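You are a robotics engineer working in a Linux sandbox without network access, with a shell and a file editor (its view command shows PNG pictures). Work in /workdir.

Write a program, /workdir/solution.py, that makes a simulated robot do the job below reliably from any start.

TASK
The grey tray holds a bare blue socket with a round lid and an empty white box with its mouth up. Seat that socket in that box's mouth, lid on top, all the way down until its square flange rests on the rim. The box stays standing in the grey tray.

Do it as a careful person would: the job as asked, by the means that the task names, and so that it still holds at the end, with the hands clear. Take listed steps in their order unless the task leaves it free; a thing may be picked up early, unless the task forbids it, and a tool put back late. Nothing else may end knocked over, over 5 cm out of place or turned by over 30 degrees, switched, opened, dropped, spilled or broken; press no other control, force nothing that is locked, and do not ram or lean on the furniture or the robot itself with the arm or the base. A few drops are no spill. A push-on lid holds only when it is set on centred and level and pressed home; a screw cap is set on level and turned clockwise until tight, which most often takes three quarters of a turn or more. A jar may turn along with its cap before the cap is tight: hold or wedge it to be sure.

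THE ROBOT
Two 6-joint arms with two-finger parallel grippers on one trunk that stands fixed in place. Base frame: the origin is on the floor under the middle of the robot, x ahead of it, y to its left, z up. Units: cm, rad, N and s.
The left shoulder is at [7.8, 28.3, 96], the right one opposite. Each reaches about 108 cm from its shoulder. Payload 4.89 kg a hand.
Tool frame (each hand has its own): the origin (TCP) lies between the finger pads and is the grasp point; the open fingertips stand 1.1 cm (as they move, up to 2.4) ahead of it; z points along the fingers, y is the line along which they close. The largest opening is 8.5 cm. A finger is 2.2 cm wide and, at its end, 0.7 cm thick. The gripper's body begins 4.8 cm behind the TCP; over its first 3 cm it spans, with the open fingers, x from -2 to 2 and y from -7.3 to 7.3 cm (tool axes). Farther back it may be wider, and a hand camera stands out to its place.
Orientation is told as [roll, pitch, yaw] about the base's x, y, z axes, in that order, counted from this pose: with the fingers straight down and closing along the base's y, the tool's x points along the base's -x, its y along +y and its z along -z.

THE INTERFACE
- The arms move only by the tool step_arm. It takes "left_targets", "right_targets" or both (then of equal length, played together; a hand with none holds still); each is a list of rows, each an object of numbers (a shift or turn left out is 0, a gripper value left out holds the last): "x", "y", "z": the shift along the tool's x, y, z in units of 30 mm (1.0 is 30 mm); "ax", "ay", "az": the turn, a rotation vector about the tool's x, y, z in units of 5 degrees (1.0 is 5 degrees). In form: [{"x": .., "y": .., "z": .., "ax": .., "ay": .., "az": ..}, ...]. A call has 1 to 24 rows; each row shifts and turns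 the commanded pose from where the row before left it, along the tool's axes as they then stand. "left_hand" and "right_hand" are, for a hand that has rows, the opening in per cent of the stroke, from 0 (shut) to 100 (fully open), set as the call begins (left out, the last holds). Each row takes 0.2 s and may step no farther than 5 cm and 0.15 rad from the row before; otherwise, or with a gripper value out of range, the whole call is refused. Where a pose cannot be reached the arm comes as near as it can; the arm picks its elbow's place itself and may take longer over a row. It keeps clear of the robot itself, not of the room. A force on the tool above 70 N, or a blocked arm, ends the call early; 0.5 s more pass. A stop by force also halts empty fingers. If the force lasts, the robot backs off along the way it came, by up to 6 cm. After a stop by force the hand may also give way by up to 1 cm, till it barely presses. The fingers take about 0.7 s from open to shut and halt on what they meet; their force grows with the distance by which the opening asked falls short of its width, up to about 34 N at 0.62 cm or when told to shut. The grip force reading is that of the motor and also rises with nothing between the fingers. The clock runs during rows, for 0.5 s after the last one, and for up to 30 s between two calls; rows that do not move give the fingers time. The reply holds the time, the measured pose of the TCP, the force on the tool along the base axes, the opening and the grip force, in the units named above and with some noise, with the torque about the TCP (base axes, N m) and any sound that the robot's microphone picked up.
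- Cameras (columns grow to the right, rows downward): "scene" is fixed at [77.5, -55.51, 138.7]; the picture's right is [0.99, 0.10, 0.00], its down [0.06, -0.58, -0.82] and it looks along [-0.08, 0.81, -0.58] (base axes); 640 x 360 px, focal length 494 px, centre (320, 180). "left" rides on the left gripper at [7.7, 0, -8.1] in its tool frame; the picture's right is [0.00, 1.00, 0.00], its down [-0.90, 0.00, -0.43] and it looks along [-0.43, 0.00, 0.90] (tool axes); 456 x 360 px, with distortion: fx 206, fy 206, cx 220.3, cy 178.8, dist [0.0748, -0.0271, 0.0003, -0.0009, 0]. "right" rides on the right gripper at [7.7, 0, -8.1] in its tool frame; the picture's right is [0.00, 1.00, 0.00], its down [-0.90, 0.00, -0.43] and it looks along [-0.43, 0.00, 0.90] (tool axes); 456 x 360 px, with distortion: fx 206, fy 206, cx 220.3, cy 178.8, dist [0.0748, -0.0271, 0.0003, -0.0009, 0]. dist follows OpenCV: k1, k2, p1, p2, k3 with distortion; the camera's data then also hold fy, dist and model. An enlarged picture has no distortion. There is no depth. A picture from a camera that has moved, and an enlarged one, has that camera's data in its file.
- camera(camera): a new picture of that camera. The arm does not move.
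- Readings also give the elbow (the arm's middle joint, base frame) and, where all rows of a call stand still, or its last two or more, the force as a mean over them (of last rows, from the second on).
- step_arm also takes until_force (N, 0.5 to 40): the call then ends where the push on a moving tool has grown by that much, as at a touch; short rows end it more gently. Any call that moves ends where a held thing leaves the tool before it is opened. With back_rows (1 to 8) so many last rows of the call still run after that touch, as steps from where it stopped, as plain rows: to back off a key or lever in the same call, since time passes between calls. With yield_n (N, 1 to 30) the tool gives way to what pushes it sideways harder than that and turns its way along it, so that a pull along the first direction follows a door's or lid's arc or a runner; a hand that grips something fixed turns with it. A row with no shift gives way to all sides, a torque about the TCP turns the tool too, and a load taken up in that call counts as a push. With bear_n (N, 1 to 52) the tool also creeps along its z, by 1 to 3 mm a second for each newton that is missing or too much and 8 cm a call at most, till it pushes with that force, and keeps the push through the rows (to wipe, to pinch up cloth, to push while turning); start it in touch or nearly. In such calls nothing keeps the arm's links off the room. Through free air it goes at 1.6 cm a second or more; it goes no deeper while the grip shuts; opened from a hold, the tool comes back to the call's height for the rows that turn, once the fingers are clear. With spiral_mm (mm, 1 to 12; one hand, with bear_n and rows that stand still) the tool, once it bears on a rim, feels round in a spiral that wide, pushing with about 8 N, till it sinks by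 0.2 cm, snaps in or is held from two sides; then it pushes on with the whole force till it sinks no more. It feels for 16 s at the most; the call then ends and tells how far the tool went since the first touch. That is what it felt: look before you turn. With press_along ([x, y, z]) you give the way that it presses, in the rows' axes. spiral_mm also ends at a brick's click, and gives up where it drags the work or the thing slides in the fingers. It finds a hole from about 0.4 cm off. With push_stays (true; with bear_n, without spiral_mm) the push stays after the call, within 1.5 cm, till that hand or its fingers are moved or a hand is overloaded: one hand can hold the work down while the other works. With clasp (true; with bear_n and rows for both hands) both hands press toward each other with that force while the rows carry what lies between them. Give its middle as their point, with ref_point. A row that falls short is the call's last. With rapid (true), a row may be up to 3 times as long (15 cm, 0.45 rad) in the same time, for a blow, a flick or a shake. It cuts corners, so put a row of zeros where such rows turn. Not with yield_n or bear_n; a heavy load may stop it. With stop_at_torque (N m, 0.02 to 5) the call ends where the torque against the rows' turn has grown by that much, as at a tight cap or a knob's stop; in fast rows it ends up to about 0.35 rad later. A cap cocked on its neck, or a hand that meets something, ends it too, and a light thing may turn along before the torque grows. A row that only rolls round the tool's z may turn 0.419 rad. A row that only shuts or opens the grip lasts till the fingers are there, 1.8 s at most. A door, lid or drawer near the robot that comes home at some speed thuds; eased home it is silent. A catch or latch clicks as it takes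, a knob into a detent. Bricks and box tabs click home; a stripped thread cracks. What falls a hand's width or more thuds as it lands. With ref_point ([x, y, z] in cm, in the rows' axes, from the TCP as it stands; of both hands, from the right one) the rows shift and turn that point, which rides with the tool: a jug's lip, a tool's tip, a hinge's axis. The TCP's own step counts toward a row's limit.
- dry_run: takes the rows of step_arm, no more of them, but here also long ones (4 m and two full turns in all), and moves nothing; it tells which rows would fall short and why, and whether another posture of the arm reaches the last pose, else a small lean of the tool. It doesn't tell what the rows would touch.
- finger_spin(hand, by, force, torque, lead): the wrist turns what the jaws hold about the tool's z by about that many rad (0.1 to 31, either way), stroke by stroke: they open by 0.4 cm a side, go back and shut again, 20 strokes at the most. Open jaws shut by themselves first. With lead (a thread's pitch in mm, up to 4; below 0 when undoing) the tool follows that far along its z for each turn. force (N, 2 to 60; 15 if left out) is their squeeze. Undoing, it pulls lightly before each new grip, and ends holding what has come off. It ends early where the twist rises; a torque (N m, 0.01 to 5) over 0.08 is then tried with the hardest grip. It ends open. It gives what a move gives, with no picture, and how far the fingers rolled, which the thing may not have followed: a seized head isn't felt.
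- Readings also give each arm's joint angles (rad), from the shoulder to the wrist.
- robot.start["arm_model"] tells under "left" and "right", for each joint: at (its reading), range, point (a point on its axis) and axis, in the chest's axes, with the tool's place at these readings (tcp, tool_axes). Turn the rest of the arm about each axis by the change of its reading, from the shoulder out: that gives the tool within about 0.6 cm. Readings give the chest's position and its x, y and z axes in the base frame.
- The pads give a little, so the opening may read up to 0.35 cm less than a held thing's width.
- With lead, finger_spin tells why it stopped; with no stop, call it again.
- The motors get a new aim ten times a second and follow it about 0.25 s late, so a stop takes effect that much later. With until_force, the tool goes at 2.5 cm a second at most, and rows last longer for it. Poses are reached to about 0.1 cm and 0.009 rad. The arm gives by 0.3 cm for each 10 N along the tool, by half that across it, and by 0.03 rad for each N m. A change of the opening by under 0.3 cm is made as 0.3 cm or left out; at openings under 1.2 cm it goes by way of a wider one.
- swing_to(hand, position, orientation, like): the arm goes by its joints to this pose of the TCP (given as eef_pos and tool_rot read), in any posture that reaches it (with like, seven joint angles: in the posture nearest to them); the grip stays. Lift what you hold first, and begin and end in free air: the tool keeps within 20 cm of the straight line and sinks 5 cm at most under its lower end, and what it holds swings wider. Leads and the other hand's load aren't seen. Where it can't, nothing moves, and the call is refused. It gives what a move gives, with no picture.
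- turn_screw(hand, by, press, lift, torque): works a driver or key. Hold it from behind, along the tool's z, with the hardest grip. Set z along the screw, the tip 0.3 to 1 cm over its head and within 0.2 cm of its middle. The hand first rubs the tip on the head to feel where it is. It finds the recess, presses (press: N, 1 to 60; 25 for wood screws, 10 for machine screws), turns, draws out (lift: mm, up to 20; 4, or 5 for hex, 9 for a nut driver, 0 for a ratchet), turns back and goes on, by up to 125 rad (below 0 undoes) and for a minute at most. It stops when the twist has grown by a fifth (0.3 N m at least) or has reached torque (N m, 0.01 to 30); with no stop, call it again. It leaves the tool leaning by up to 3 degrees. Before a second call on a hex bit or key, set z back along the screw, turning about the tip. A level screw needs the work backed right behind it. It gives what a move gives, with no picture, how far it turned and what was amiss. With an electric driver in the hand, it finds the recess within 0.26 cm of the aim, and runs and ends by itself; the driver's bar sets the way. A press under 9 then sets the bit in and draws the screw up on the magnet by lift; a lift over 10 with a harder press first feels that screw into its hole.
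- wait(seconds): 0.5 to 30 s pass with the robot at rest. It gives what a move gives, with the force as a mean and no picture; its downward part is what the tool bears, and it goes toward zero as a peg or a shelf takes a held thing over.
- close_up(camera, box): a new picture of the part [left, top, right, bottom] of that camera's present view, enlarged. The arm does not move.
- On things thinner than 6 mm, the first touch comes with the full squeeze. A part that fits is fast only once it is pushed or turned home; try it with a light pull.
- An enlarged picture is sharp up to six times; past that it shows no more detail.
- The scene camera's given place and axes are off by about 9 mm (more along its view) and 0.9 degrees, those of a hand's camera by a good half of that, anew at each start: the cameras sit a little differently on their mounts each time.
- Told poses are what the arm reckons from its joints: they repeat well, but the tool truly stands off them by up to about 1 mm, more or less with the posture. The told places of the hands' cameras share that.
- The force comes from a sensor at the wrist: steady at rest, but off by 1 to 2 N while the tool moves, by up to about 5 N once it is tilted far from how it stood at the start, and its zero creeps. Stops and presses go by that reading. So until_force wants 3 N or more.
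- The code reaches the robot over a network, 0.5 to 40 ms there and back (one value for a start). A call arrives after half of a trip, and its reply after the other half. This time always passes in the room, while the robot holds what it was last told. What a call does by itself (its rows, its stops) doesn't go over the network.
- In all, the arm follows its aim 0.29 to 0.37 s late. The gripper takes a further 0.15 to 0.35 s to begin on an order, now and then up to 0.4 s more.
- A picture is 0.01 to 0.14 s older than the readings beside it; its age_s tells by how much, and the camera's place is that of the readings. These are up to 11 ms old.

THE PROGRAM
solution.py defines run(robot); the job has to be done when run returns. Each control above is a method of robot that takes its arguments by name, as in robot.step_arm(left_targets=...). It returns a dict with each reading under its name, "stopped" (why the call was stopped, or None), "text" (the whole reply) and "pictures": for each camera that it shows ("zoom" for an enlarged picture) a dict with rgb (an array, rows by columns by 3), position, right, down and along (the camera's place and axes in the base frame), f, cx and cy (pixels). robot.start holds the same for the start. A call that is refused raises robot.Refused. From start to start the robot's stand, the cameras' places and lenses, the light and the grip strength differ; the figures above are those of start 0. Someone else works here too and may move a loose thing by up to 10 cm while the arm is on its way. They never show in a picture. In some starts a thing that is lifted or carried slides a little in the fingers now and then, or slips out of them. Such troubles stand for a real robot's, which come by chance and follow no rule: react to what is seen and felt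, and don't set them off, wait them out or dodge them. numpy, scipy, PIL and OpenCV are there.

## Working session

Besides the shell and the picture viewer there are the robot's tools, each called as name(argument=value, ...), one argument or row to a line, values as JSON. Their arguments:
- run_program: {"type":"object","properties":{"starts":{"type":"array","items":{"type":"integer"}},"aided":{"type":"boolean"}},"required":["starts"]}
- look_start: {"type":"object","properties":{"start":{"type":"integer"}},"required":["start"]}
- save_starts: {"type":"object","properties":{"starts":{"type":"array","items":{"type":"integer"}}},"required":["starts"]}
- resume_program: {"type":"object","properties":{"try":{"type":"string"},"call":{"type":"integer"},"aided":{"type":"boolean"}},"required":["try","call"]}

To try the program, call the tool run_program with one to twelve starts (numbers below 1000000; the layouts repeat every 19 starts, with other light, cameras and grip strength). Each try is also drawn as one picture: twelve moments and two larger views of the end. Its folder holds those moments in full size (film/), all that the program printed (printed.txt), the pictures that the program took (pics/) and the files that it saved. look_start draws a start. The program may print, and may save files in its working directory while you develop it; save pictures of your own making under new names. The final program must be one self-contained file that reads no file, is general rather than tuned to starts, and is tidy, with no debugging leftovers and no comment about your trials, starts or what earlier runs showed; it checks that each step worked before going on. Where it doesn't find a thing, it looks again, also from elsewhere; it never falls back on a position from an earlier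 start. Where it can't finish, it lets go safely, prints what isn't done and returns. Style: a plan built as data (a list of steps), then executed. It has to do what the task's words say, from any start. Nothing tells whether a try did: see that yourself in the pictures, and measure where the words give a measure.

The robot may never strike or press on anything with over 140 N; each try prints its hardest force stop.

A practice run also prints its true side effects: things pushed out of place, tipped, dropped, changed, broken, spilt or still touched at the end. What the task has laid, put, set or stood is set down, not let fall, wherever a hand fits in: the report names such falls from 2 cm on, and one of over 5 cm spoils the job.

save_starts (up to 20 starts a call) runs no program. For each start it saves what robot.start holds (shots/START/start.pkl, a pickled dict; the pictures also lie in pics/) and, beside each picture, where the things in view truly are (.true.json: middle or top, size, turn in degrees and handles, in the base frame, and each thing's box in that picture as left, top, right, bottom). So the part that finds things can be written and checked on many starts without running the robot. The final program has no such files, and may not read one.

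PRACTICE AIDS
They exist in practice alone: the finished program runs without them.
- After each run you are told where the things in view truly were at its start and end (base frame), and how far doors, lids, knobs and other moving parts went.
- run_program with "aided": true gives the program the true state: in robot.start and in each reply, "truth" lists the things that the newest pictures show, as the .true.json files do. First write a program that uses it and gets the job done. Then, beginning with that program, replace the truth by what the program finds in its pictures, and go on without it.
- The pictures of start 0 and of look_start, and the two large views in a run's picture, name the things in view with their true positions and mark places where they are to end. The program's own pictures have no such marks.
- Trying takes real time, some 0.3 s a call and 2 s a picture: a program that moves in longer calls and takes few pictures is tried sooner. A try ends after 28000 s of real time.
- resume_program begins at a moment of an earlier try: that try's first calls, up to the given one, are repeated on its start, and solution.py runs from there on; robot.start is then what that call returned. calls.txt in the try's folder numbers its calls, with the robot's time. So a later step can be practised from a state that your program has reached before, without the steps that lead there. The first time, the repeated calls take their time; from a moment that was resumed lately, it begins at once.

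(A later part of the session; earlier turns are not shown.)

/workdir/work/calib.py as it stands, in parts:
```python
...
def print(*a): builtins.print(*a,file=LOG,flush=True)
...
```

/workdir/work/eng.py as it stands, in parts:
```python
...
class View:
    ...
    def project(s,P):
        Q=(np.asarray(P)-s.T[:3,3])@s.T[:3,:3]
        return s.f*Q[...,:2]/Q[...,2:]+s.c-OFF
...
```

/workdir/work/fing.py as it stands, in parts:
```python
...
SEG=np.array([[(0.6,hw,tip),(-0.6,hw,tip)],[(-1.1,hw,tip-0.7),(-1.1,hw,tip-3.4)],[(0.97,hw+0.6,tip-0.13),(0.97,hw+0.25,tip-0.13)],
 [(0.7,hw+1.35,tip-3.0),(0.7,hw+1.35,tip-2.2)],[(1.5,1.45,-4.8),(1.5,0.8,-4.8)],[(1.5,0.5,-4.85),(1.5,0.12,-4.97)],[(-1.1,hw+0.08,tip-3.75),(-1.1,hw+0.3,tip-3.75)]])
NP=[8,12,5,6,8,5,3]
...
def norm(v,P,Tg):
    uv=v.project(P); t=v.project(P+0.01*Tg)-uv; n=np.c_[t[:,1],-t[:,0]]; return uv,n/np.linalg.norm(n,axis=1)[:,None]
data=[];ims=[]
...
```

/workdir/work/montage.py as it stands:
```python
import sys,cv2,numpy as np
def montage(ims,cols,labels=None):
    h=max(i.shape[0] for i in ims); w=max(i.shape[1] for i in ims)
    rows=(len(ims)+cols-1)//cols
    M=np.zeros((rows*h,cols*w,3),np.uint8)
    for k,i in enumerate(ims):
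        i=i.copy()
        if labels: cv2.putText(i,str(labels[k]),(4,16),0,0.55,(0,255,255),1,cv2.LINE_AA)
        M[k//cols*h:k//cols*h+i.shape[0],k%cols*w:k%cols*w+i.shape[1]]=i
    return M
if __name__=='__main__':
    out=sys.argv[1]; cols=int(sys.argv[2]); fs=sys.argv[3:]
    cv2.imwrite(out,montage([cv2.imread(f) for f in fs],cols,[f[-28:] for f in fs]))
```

View /workdir/work/m1.png

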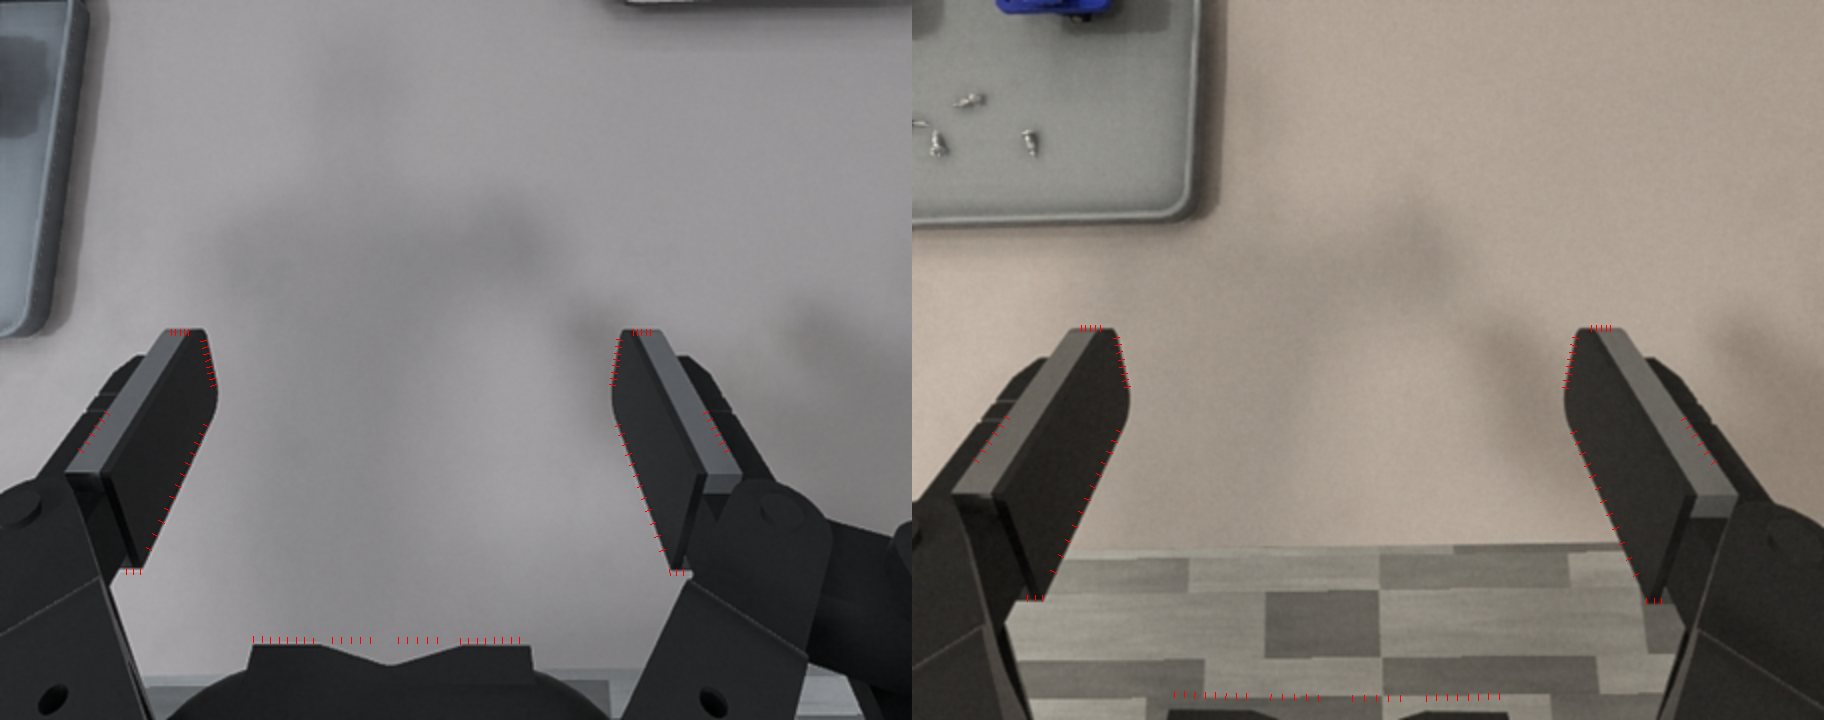

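```bash
cd /workdir; sed -i 's/n=np.c_\[t\[:,1\],-t\[:,0\]\]/n=np.c_[-t[:,1],t[:,0]]/; s/(1.5,1.45,-4.8),(1.5,0.8,-4.8)/(1.0,1.45,-4.8),(1.0,0.85,-4.8)/; s/(1.5,0.5,-4.85),(1.5,0.12,-4.97)/(1.0,0.6,-4.85),(1.0,0.15,-4.97)/' work/fing.py; python3 work/fing.py; python3 -c "
import cv2; i=cv2.imread('work/m1.png'); cv2.imwrite('work/m1.png',i[280:])"
```

```text
0.13226585135948576
0.1267599021450601
0.11840384148045693
0.12277932422185944
[[ 0.033  0.141  0.001]
 [ 0.038  0.126  0.001]
 [ 0.017 -0.105 -0.007]
 [-0.002 -0.023 -0.006]
 [ 0.04   0.05   0.001]
 [ 0.042  0.006 -0.001]
 [ 0.024 -0.07   0.005]]
[[[0.6, 4.339, 1.214], [-0.6, 4.338, 1.214]], [[-1.196, 4.34, 0.4], [-1.197, 4.338, -2.3]], [[1.025, 4.85, 0.88], [1.013, 4.5, 0.872]], [[0.724, 5.592, -1.9], [0.716, 5.582, -1.1]], [[0.937, 1.45, -4.814], [0.938, 0.85, -4.814]], [[0.978, 0.609, -4.884], [0.977, 0.16, -5.006]], [[-1.026, 4.33, -2.663], [-1.031, 4.55, -2.67]]]
[[-0.035  0.019 -0.007  0.044  0.01  -0.049]
 [ 0.001  0.013  0.028 -0.071 -0.003  0.028]
 [ 0.034 -0.005  0.011  0.019  0.028 -0.042]
 [-0.023 -0.049 -0.067  0.005 -0.056 -0.123]
 [-0.053  0.017 -0.038 -0.011 -0.016 -0.083]
 [-0.022 -0.021  0.015 -0.071 -0.007 -0.004]
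 [ 0.023  0.12   0.028 -0.001 -0.068 -0.099]
 [-0.093 -0.045  0.002  0.078  0.027  0.156]]
0 ['0.1/19', '0.1/22', '-0.1/9', '0.2/22', '0.0/22', '0.0/20', '0.1/23']
1 ['0.0/18', '0.0/19', '0.2/9', '-0.1/19', '-0.0/15', '0.0/0', '-0.0/18']
3 ['-0.0/17', '0.0/19', '0.0/8', '0.1/20', '0.0/0', '0.0/0', '-0.2/23']
4 ['0.1/20', '0.2/21', '0.1/10', '0.1/21', '0.0/0', '0.0/0', '0.2/20']
6 ['-0.1/16', '-0.1/17', '-0.1/7', '-0.1/18', '-0.0/13', '0.0/13', '-0.3/15']
9 ['-0.2/14', '-0.3/15', '-0.1/6', '-0.4/16', '-0.0/13', '0.0/11', '-0.6/15']
17 ['-0.1/16', '-0.2/16', '-0.1/7', '-0.2/17', '0.1/15', '-0.0/17', '-0.3/16']
20 ['0.2/23', '0.1/23', '0.1/10', '0.2/25', '0.0/19', '0.0/22', '0.5/18']
```

View /workdir/work/m1.png

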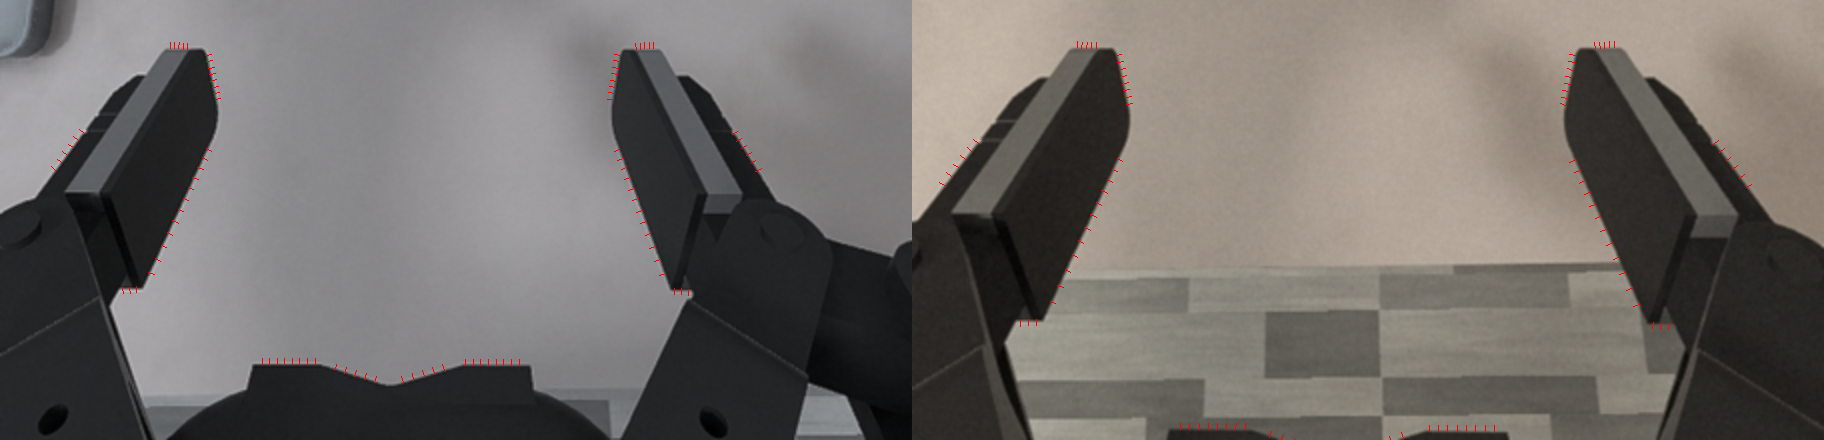

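save_starts(
  starts=[19,20,21,22,23,24,25,26,27,28,29,30,31,32,33,34,35,36,37,38],
)

```text
shots/19: start.pkl, pics/000_scene.true.json, pics/000_right.true.json, pics/000_left.true.json
shots/20: start.pkl, pics/000_scene.true.json, pics/000_right.true.json, pics/000_left.true.json
shots/21: start.pkl, pics/000_scene.true.json, pics/000_right.true.json, pics/000_left.true.json
shots/22: start.pkl, pics/000_scene.true.json, pics/000_right.true.json, pics/000_left.true.json
shots/23: start.pkl, pics/000_scene.true.json, pics/000_right.true.json, pics/000_left.true.json
shots/24: start.pkl, pics/000_scene.true.json, pics/000_right.true.json, pics/000_left.true.json
shots/25: start.pkl, pics/000_scene.true.json, pics/000_right.true.json, pics/000_left.true.json
shots/26: start.pkl, pics/000_scene.true.json, pics/000_right.true.json, pics/000_left.true.json
shots/27: start.pkl, pics/000_scene.true.json, pics/000_right.true.json, pics/000_left.true.json
shots/28: start.pkl, pics/000_scene.true.json, pics/000_right.true.json, pics/000_left.true.json
shots/29: start.pkl, pics/000_scene.true.json, pics/000_right.true.json, pics/000_left.true.json
shots/30: start.pkl, pics/000_scene.true.json, pics/000_right.true.json, pics/000_left.true.json
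shots/31: start.pkl, pics/000_scene.true.json, pics/000_right.true.json, pics/000_left.true.json
shots/32: start.pkl, pics/000_scene.true.json, pics/000_right.true.json, pics/000_left.true.json
shots/33: start.pkl, pics/000_scene.true.json, pics/000_right.true.json, pics/000_left.true.json
shots/34: start.pkl, pics/000_scene.true.json, pics/000_right.true.json, pics/000_left.true.json
shots/35: start.pkl, pics/000_scene.true.json, pics/000_right.true.json, pics/000_left.true.json
shots/36: start.pkl, pics/000_scene.true.json, pics/000_right.true.json, pics/000_left.true.json
shots/37: start.pkl, pics/000_scene.true.json, pics/000_right.true.json, pics/000_left.true.json
shots/38: start.pkl, pics/000_scene.true.json, pics/000_right.true.json, pics/000_left.true.json
```

```bash
cd /workdir; cat > work/col.py <<'E'
import sys,pickle,json; sys.path.insert(0,'work')
from eng import *
from montage import montage
ims=[]
for st in range(39):
    d=pickle.load(open(f'shots/{st}/start.pkl','rb')); v=View(d['pictures']['scene'])
    T=json.load(open(f'shots/{st}/pics/000_scene.true.json'))['things']
    S=np.array([t for t in T if t['name']=='lidded socket'][0]['centre'])
    im=cv2.GaussianBlur(v.rgb.astype(np.float32),(0,0),1.2); cool=(im[...,2]-im[...,0])/(im[...,2]+im[...,0]+10)
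    def at(o):
        u=np.round(v.project(S+o)).astype(int); u=np.clip(u,0,[639,359]); return cool[u[1],u[0]],im[u[1],u[0]].mean()
    print(st,'med %.3f'%np.median(cool),'tray %.3f %.0f'%at([-8,-2,-1.8]),'table %.3f %.0f'%at([-15,0,-2]),'|',end=' ' if st%2==0 else '\n')
    if st%3==0: ims.append(cv2.resize(cv2.applyColorMap(np.uint8(np.clip((cool-np.median(cool))*1000+128,0,255)),cv2.COLORMAP_JET),None,fx=.6,fy=.6))
cv2.imwrite('work/m1.png',montage(ims[:12],4))
E
python3 work/col.py
```

```text
0 med 0.031 tray 0.057 140 table 0.007 148 | 1 med -0.059 tray -0.020 125 table -0.076 158 |
2 med 0.052 tray 0.082 172 table 0.022 205 | 3 med -0.046 tray -0.013 189 table -0.027 143 |
4 med 0.026 tray 0.065 155 table -0.001 185 | 5 med -0.010 tray 0.028 129 table -0.034 154 |
6 med -0.063 tray -0.027 151 table -0.081 173 | 7 med 0.012 tray 0.038 134 table -0.014 150 |
8 med -0.011 tray 0.014 174 table -0.036 197 | 9 med -0.011 tray 0.028 148 table -0.030 185 |
10 med 0.041 tray 0.063 190 table 0.010 206 | 11 med -0.033 tray 0.005 132 table -0.054 187 |
12 med 0.012 tray 0.037 175 table -0.013 180 | 13 med -0.061 tray -0.032 169 table -0.086 191 |
14 med -0.042 tray -0.002 135 table -0.062 171 | 15 med -0.019 tray 0.014 159 table -0.041 182 |
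16 med -0.040 tray -0.008 139 table -0.062 148 | 17 med 0.003 tray 0.029 216 table -0.021 245 |
18 med -0.002 tray 0.028 166 table -0.026 192 | 19 med -0.033 tray 0.002 151 table -0.055 172 |
20 med -0.055 tray -0.022 141 table -0.076 146 | 21 med -0.015 tray 0.019 141 table -0.037 159 |
22 med -0.048 tray -0.012 126 table -0.074 133 | 23 med -0.003 tray 0.038 122 table -0.027 164 |
24 med -0.040 tray -0.008 150 table -0.066 190 | 25 med -0.070 tray -0.041 122 table -0.090 164 |
26 med -0.040 tray -0.012 151 table -0.065 177 | 27 med -0.028 tray 0.011 138 table -0.045 163 |
28 med -0.006 tray 0.033 118 table -0.031 157 | 29 med -0.026 tray 0.009 136 table -0.053 166 |
30 med -0.060 tray -0.025 141 table -0.082 183 | 31 med -0.009 tray 0.022 161 table -0.035 193 |
32 med -0.030 tray 0.008 155 table -0.049 182 | 33 med -0.005 tray 0.034 134 table -0.029 174 |
34 med -0.053 tray -0.021 163 table -0.078 206 | 35 med -0.067 tray -0.030 130 table -0.082 174 |
36 med -0.013 tray 0.021 170 table -0.037 217 | 37 med -0.024 tray 0.007 174 table -0.044 206 |
38 med -0.025 tray 0.007 136 table -0.051 164 | 
```

View /workdir/work/m1.png

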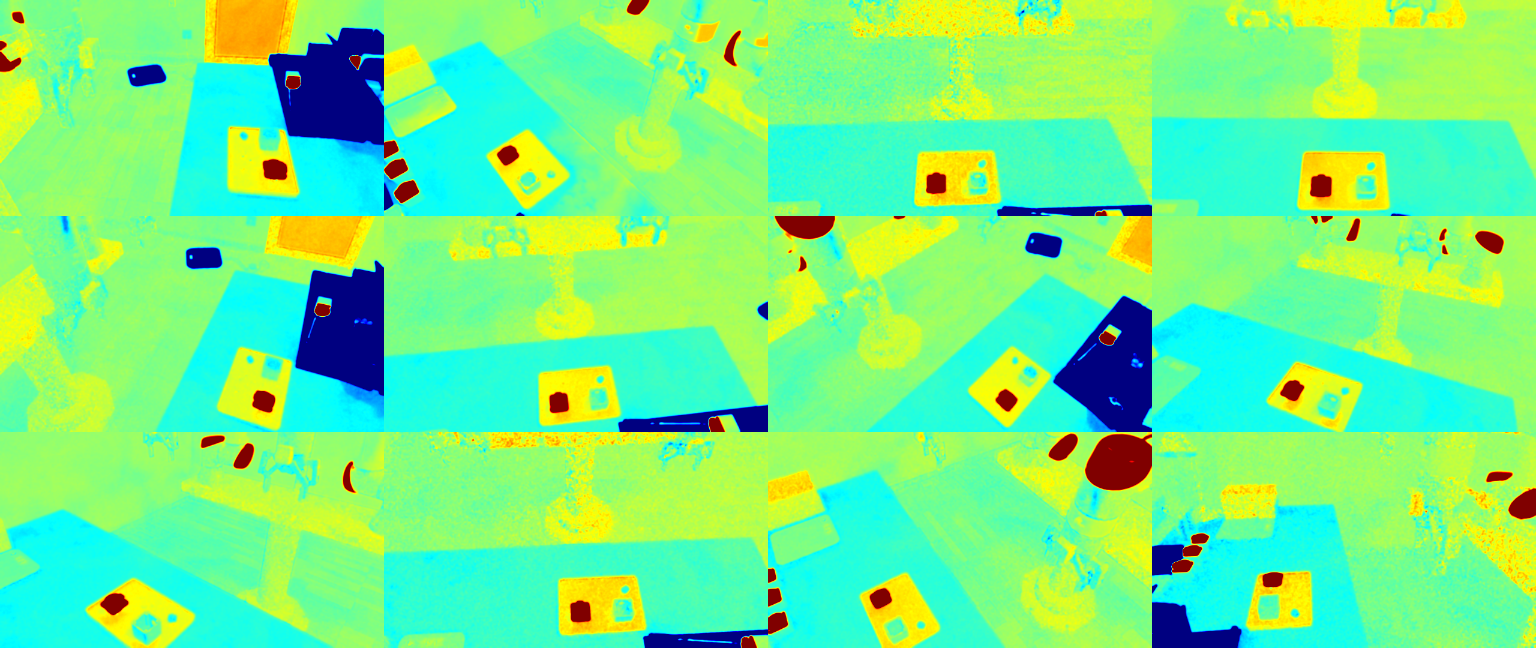

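```bash
cd /workdir; ls; ls work runs | head -120; cat work/lib.py; cat work/eng.py; cat work/kin.py
```

```text
pics
runs
shots
solution.py
start0
work
runs:
002_start0
003_start0
004_start0
004_start1
004_start2
005_start10
005_start11
005_start12
005_start13
005_start14
005_start3
005_start4
005_start5
005_start6
005_start7
005_start8
005_start9
006_start15
006_start16
006_start17
006_start18
006_start19
006_start20
007_start0
007_start1
007_start17
007_start20
007_start3
007_start4
007_start6
007_start9

work:
aided.py
ba.pkl
ba.py
calib.py
col.py
drop.py
eng.py
fing.py
kin.py
lib.py
m1.png
m2.png
montage.py
import numpy as np, pickle, cv2
from scipy.spatial.transform import Rotation as Rot
R0=np.diag([-1.,1.,-1.])
def rot_of(rpy): return Rot.from_euler('xyz',rpy).as_matrix()@R0
class Arm:
    def __init__(s,robot,hand):
        s.robot=robot; s.hand=hand; s.take(robot.start)
    def take(s,r):
        s.r=r
        s.p=np.array(r[s.hand+'_eef_pos'],float); s.R=rot_of(r[s.hand+'_tool_rot'])
        return r
    def rows(s,p,R,step=4.0,turn=0.12):
        p=np.array(p,float)
        rv=Rot.from_matrix(s.R.T@R).as_rotvec()
        n=max(1,int(np.ceil(max(np.linalg.norm(p-s.p)/step,np.linalg.norm(rv)/turn))))
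        out=[]
        for i in range(n):
            Ri=s.R@Rot.from_rotvec(rv*i/n).as_matrix()
            d=Ri.T@(p-s.p)/n/3.0; a=np.degrees(rv/n)/5
            out.append(dict(zip(('x','y','z','ax','ay','az'),map(float,(*d,*a)))))
        return out
    def step(s,rows,opening=None,**kw):
        kw[s.hand+'_targets']=rows
        if opening is not None: kw[s.hand+'_hand']=opening
        return s.take(s.robot.step_arm(**kw))
    def move(s,p,R,opening=None,step=4.0,turn=0.12,**kw):
        rows=s.rows(p,R,step,turn)
        for i in range(0,len(rows),24):
            r=s.step(rows[i:i+24],opening,**kw)
        print('move',np.round(p,2),'->',np.round(s.p,2),r[s.hand+'_tool_rot'],r['stopped'],r[s.hand+'_wrist_force'],r['time_s'],list(r['pictures']))
        return r
def project(pic,P):
    P=np.atleast_2d(P)-pic['position']
    z=P@pic['along']; x=P@pic['right']/z; y=P@pic['down']/z
    if 'dist' in pic:
        k1,k2,p1,p2,k3=pic['dist']; r2=x*x+y*y; g=1+r2*(k1+r2*(k2+r2*k3))
        x,y=x*g+2*p1*x*y+p2*(r2+2*x*x), y*g+p1*(r2+2*y*y)+2*p2*x*y
    return np.c_[pic['cx']+pic['f']*x, pic['cy']+pic.get('fy',pic['f'])*y]
def tool(heading,tilt,flip=True):
    R=Rot.from_euler('z',heading).as_matrix()@Rot.from_euler('y',-tilt).as_matrix()@R0
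    return R@np.diag([-1,-1,1.]) if flip else R
def spin(a,ang):
    n=int(np.ceil(abs(ang)/0.4))
    return a.step([{'az':float(np.degrees(ang/n)/5)}]*n)
import numpy as np, cv2
from scipy.spatial.transform import Rotation as Rot
from scipy.ndimage import map_coordinates
R0=np.diag([-1.,1.,-1.])
def frame(R=np.eye(3),p=(0,0,0)):
    T=np.eye(4); T[:3,:3]=R; T[:3,3]=p; return T
def apply(T,P): return np.asarray(P)@T[:3,:3].T+T[:3,3]
def nudge(T,d): return frame(Rot.from_rotvec(d[3:]).as_matrix()@T[:3,:3],T[:3,3]+d[:3])
def toolT(read,hand): return frame(Rot.from_euler('xyz',read[hand+'_tool_rot']).as_matrix()@R0,read[hand+'_eef_pos'])
class View:
    def __init__(s,pic,T=None):
        A=np.array([pic['right'],pic['down'],pic['along']]).T
        s.T=frame(Rot.from_matrix(A).as_matrix(),pic['position']) if T is None else T
        s.f=pic['f']; s.c=np.array([pic['cx'],pic['cy']]); s.rgb=pic['rgb']
    def project(s,P):
        Q=(np.asarray(P)-s.T[:3,3])@s.T[:3,:3]
        return s.f*Q[...,:2]/Q[...,2:]+s.c-OFF
OFF=0.5
def match(img,uv,n,reach):
    t=np.arange(-reach-1,reach+1.01,0.5)
    tang=np.c_[-n[:,1],n[:,0]]
    prof=0
    for k in (-1,0,1):
        q=uv[:,None]+t[None,:,None]*n[:,None]+k*tang[:,None]
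        prof=prof+map_coordinates(img,[q[...,1],q[...,0]],order=1,mode='nearest')/3
    g=prof[:,:-2]-prof[:,2:]; t=t[1:-1]
    i=np.argmax(g[:,1:-1],1)+1; r=np.arange(len(uv))
    a,b,c=g[r,i-1],g[r,i],g[r,i+1]
    ok=(b>=a)&(b>=c)
    off=t[i]+0.25*(a-c)/np.minimum(a-2*b+c,-1e-9)
    h,w=img.shape; ok&=(uv[:,0]>3)&(uv[:,0]<w-4)&(uv[:,1]>3)&(uv[:,1]<h-4)
    return np.where(ok,off,0),np.where(ok,b,0)
def rim(half=2.5,r=0.5,inner=2.3,hp=1.9,hr=0.12):
    P=[];N=[]
    for y in np.linspace(-1.9,1.9,14): P.append((half,y)); N.append((1,0))
    for a in np.radians([15,30,45,60,75]): P.append((half-r+r*np.cos(a),half-r+r*np.sin(a))); N.append((np.cos(a),np.sin(a)))
    for y in np.linspace(-1.3,1.3,10): P.append((inner,y)); N.append((-1,0))
    for a in np.radians(np.arange(0,360,45)): P.append((hp+hr*np.cos(a),hp+hr*np.sin(a))); N.append((-np.cos(a),-np.sin(a)))
    P=np.array(P,float);N=np.array(N,float); Q=np.array([[0,1],[-1,0]])
    P=np.concatenate([P@np.linalg.matrix_power(Q,k) for k in range(4)]); N=np.concatenate([N@np.linalg.matrix_power(Q,k) for k in range(4)])
    return np.c_[P,0*P[:,0]],np.c_[N,0*N[:,0]]
def normals(v,T,P,N):
    uv=v.project(apply(T,P)); t=v.project(apply(T,P+0.01*np.cross([0,0,1],N)))-uv
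    n=np.c_[-t[:,1],t[:,0]]; n/=np.linalg.norm(n,axis=1)[:,None]
    s=np.sign(((v.project(apply(T,P+0.01*N))-uv)*n).sum(1))
    return uv,n*s[:,None]
def grey(rgb,s=0.8): return cv2.GaussianBlur(rgb.astype(np.float32).mean(2),(0,0),s)
import numpy as np, pickle
from scipy.spatial.transform import Rotation as Rot
from scipy.optimize import least_squares
R0=np.diag([-1.,1.,-1.])
def rot_of(rpy): return Rot.from_euler('xyz',rpy).as_matrix()@R0
class Kin:
    def __init__(s,start,hand):
        m=start['arm_model'][hand]
        C=np.array(start['chest axes']).T; c=np.array(start['chest position'])
        s.idx=[0,1,3,4,5,6]
        s.q0=np.array(m['at'])[s.idx]; s.rng=np.array(m['range'])[s.idx]
        s.pt=(np.array(m['point'])@C.T+c)[s.idx]; s.ax=(np.array(m['axis'])@C.T)[s.idx]
        s.ax/=np.linalg.norm(s.ax,axis=1)[:,None]
        s.tcp=C@m['tcp']+c; s.R=C@np.array(m['tool_axes']).T
    def fk(s,q,full=False):
        R=np.eye(3); t=np.zeros(3); P=[];A=[]
        Rs=Rot.from_rotvec(s.ax*(q-s.q0)[:,None]).as_matrix()
        for i in range(6):
            P.append(R@s.pt[i]+t); A.append(R@s.ax[i])
            t=t+R@(s.pt[i]-Rs[i]@s.pt[i]); R=R@Rs[i]
        p=R@s.tcp+t
        if full: return p,R@s.R,np.array(P),np.array(A)
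        return p,R@s.R
    def ik(s,p,R,q):
        q=q.copy()
        for it in range(60):
            pp,RR,P,A=s.fk(q,True)
            e=np.r_[p-pp,30*Rot.from_matrix(R@RR.T).as_rotvec()]
            if np.linalg.norm(e)<1e-3: break
            J=np.r_[np.cross(A,pp-P).T,30*A.T]
            dq=J.T@np.linalg.solve(J@J.T+1.0*np.eye(6),e)
            dq*=min(1,0.4/np.abs(dq).max())
            q=q+dq; q[2]=max(q[2],s.rng[2,0])
        return q,np.linalg.norm(e)
def tool(heading,tilt,flip=True):
    R=Rot.from_euler('z',heading).as_matrix()@Rot.from_euler('y',-tilt).as_matrix()@R0
    return R@np.diag([-1,-1,1.]) if flip else R
if __name__=='__main__':
    np.set_printoptions(precision=2,suppress=True,linewidth=200)
    st=pickle.load(open('shots/0/start.pkl','rb'))
    for hand in ('right','left'):
        k=Kin(st,hand)
        for P in [(93.1,-1.6),(93,10.4),(98.1,-11.6),(98,0.4),(98.1,-6.6),(98,5.4)]:
          for z in (81.3,86.5):
            out=[]
            for tilt in range(20,91,10):
                q0=k.q0.copy(); q0[5]+= -np.pi if hand=='right' else np.pi
                q,e=k.ik(np.array([*P,z]),tool(0,np.radians(tilt)),q0)
                out.append('%d:%s'%(tilt,'el %.2f j7 %.2f'%(q[2],q[5]) if e<0.05 else '   short %4.1f   '%e))
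            print(hand,P,z,' | '.join(out))
```

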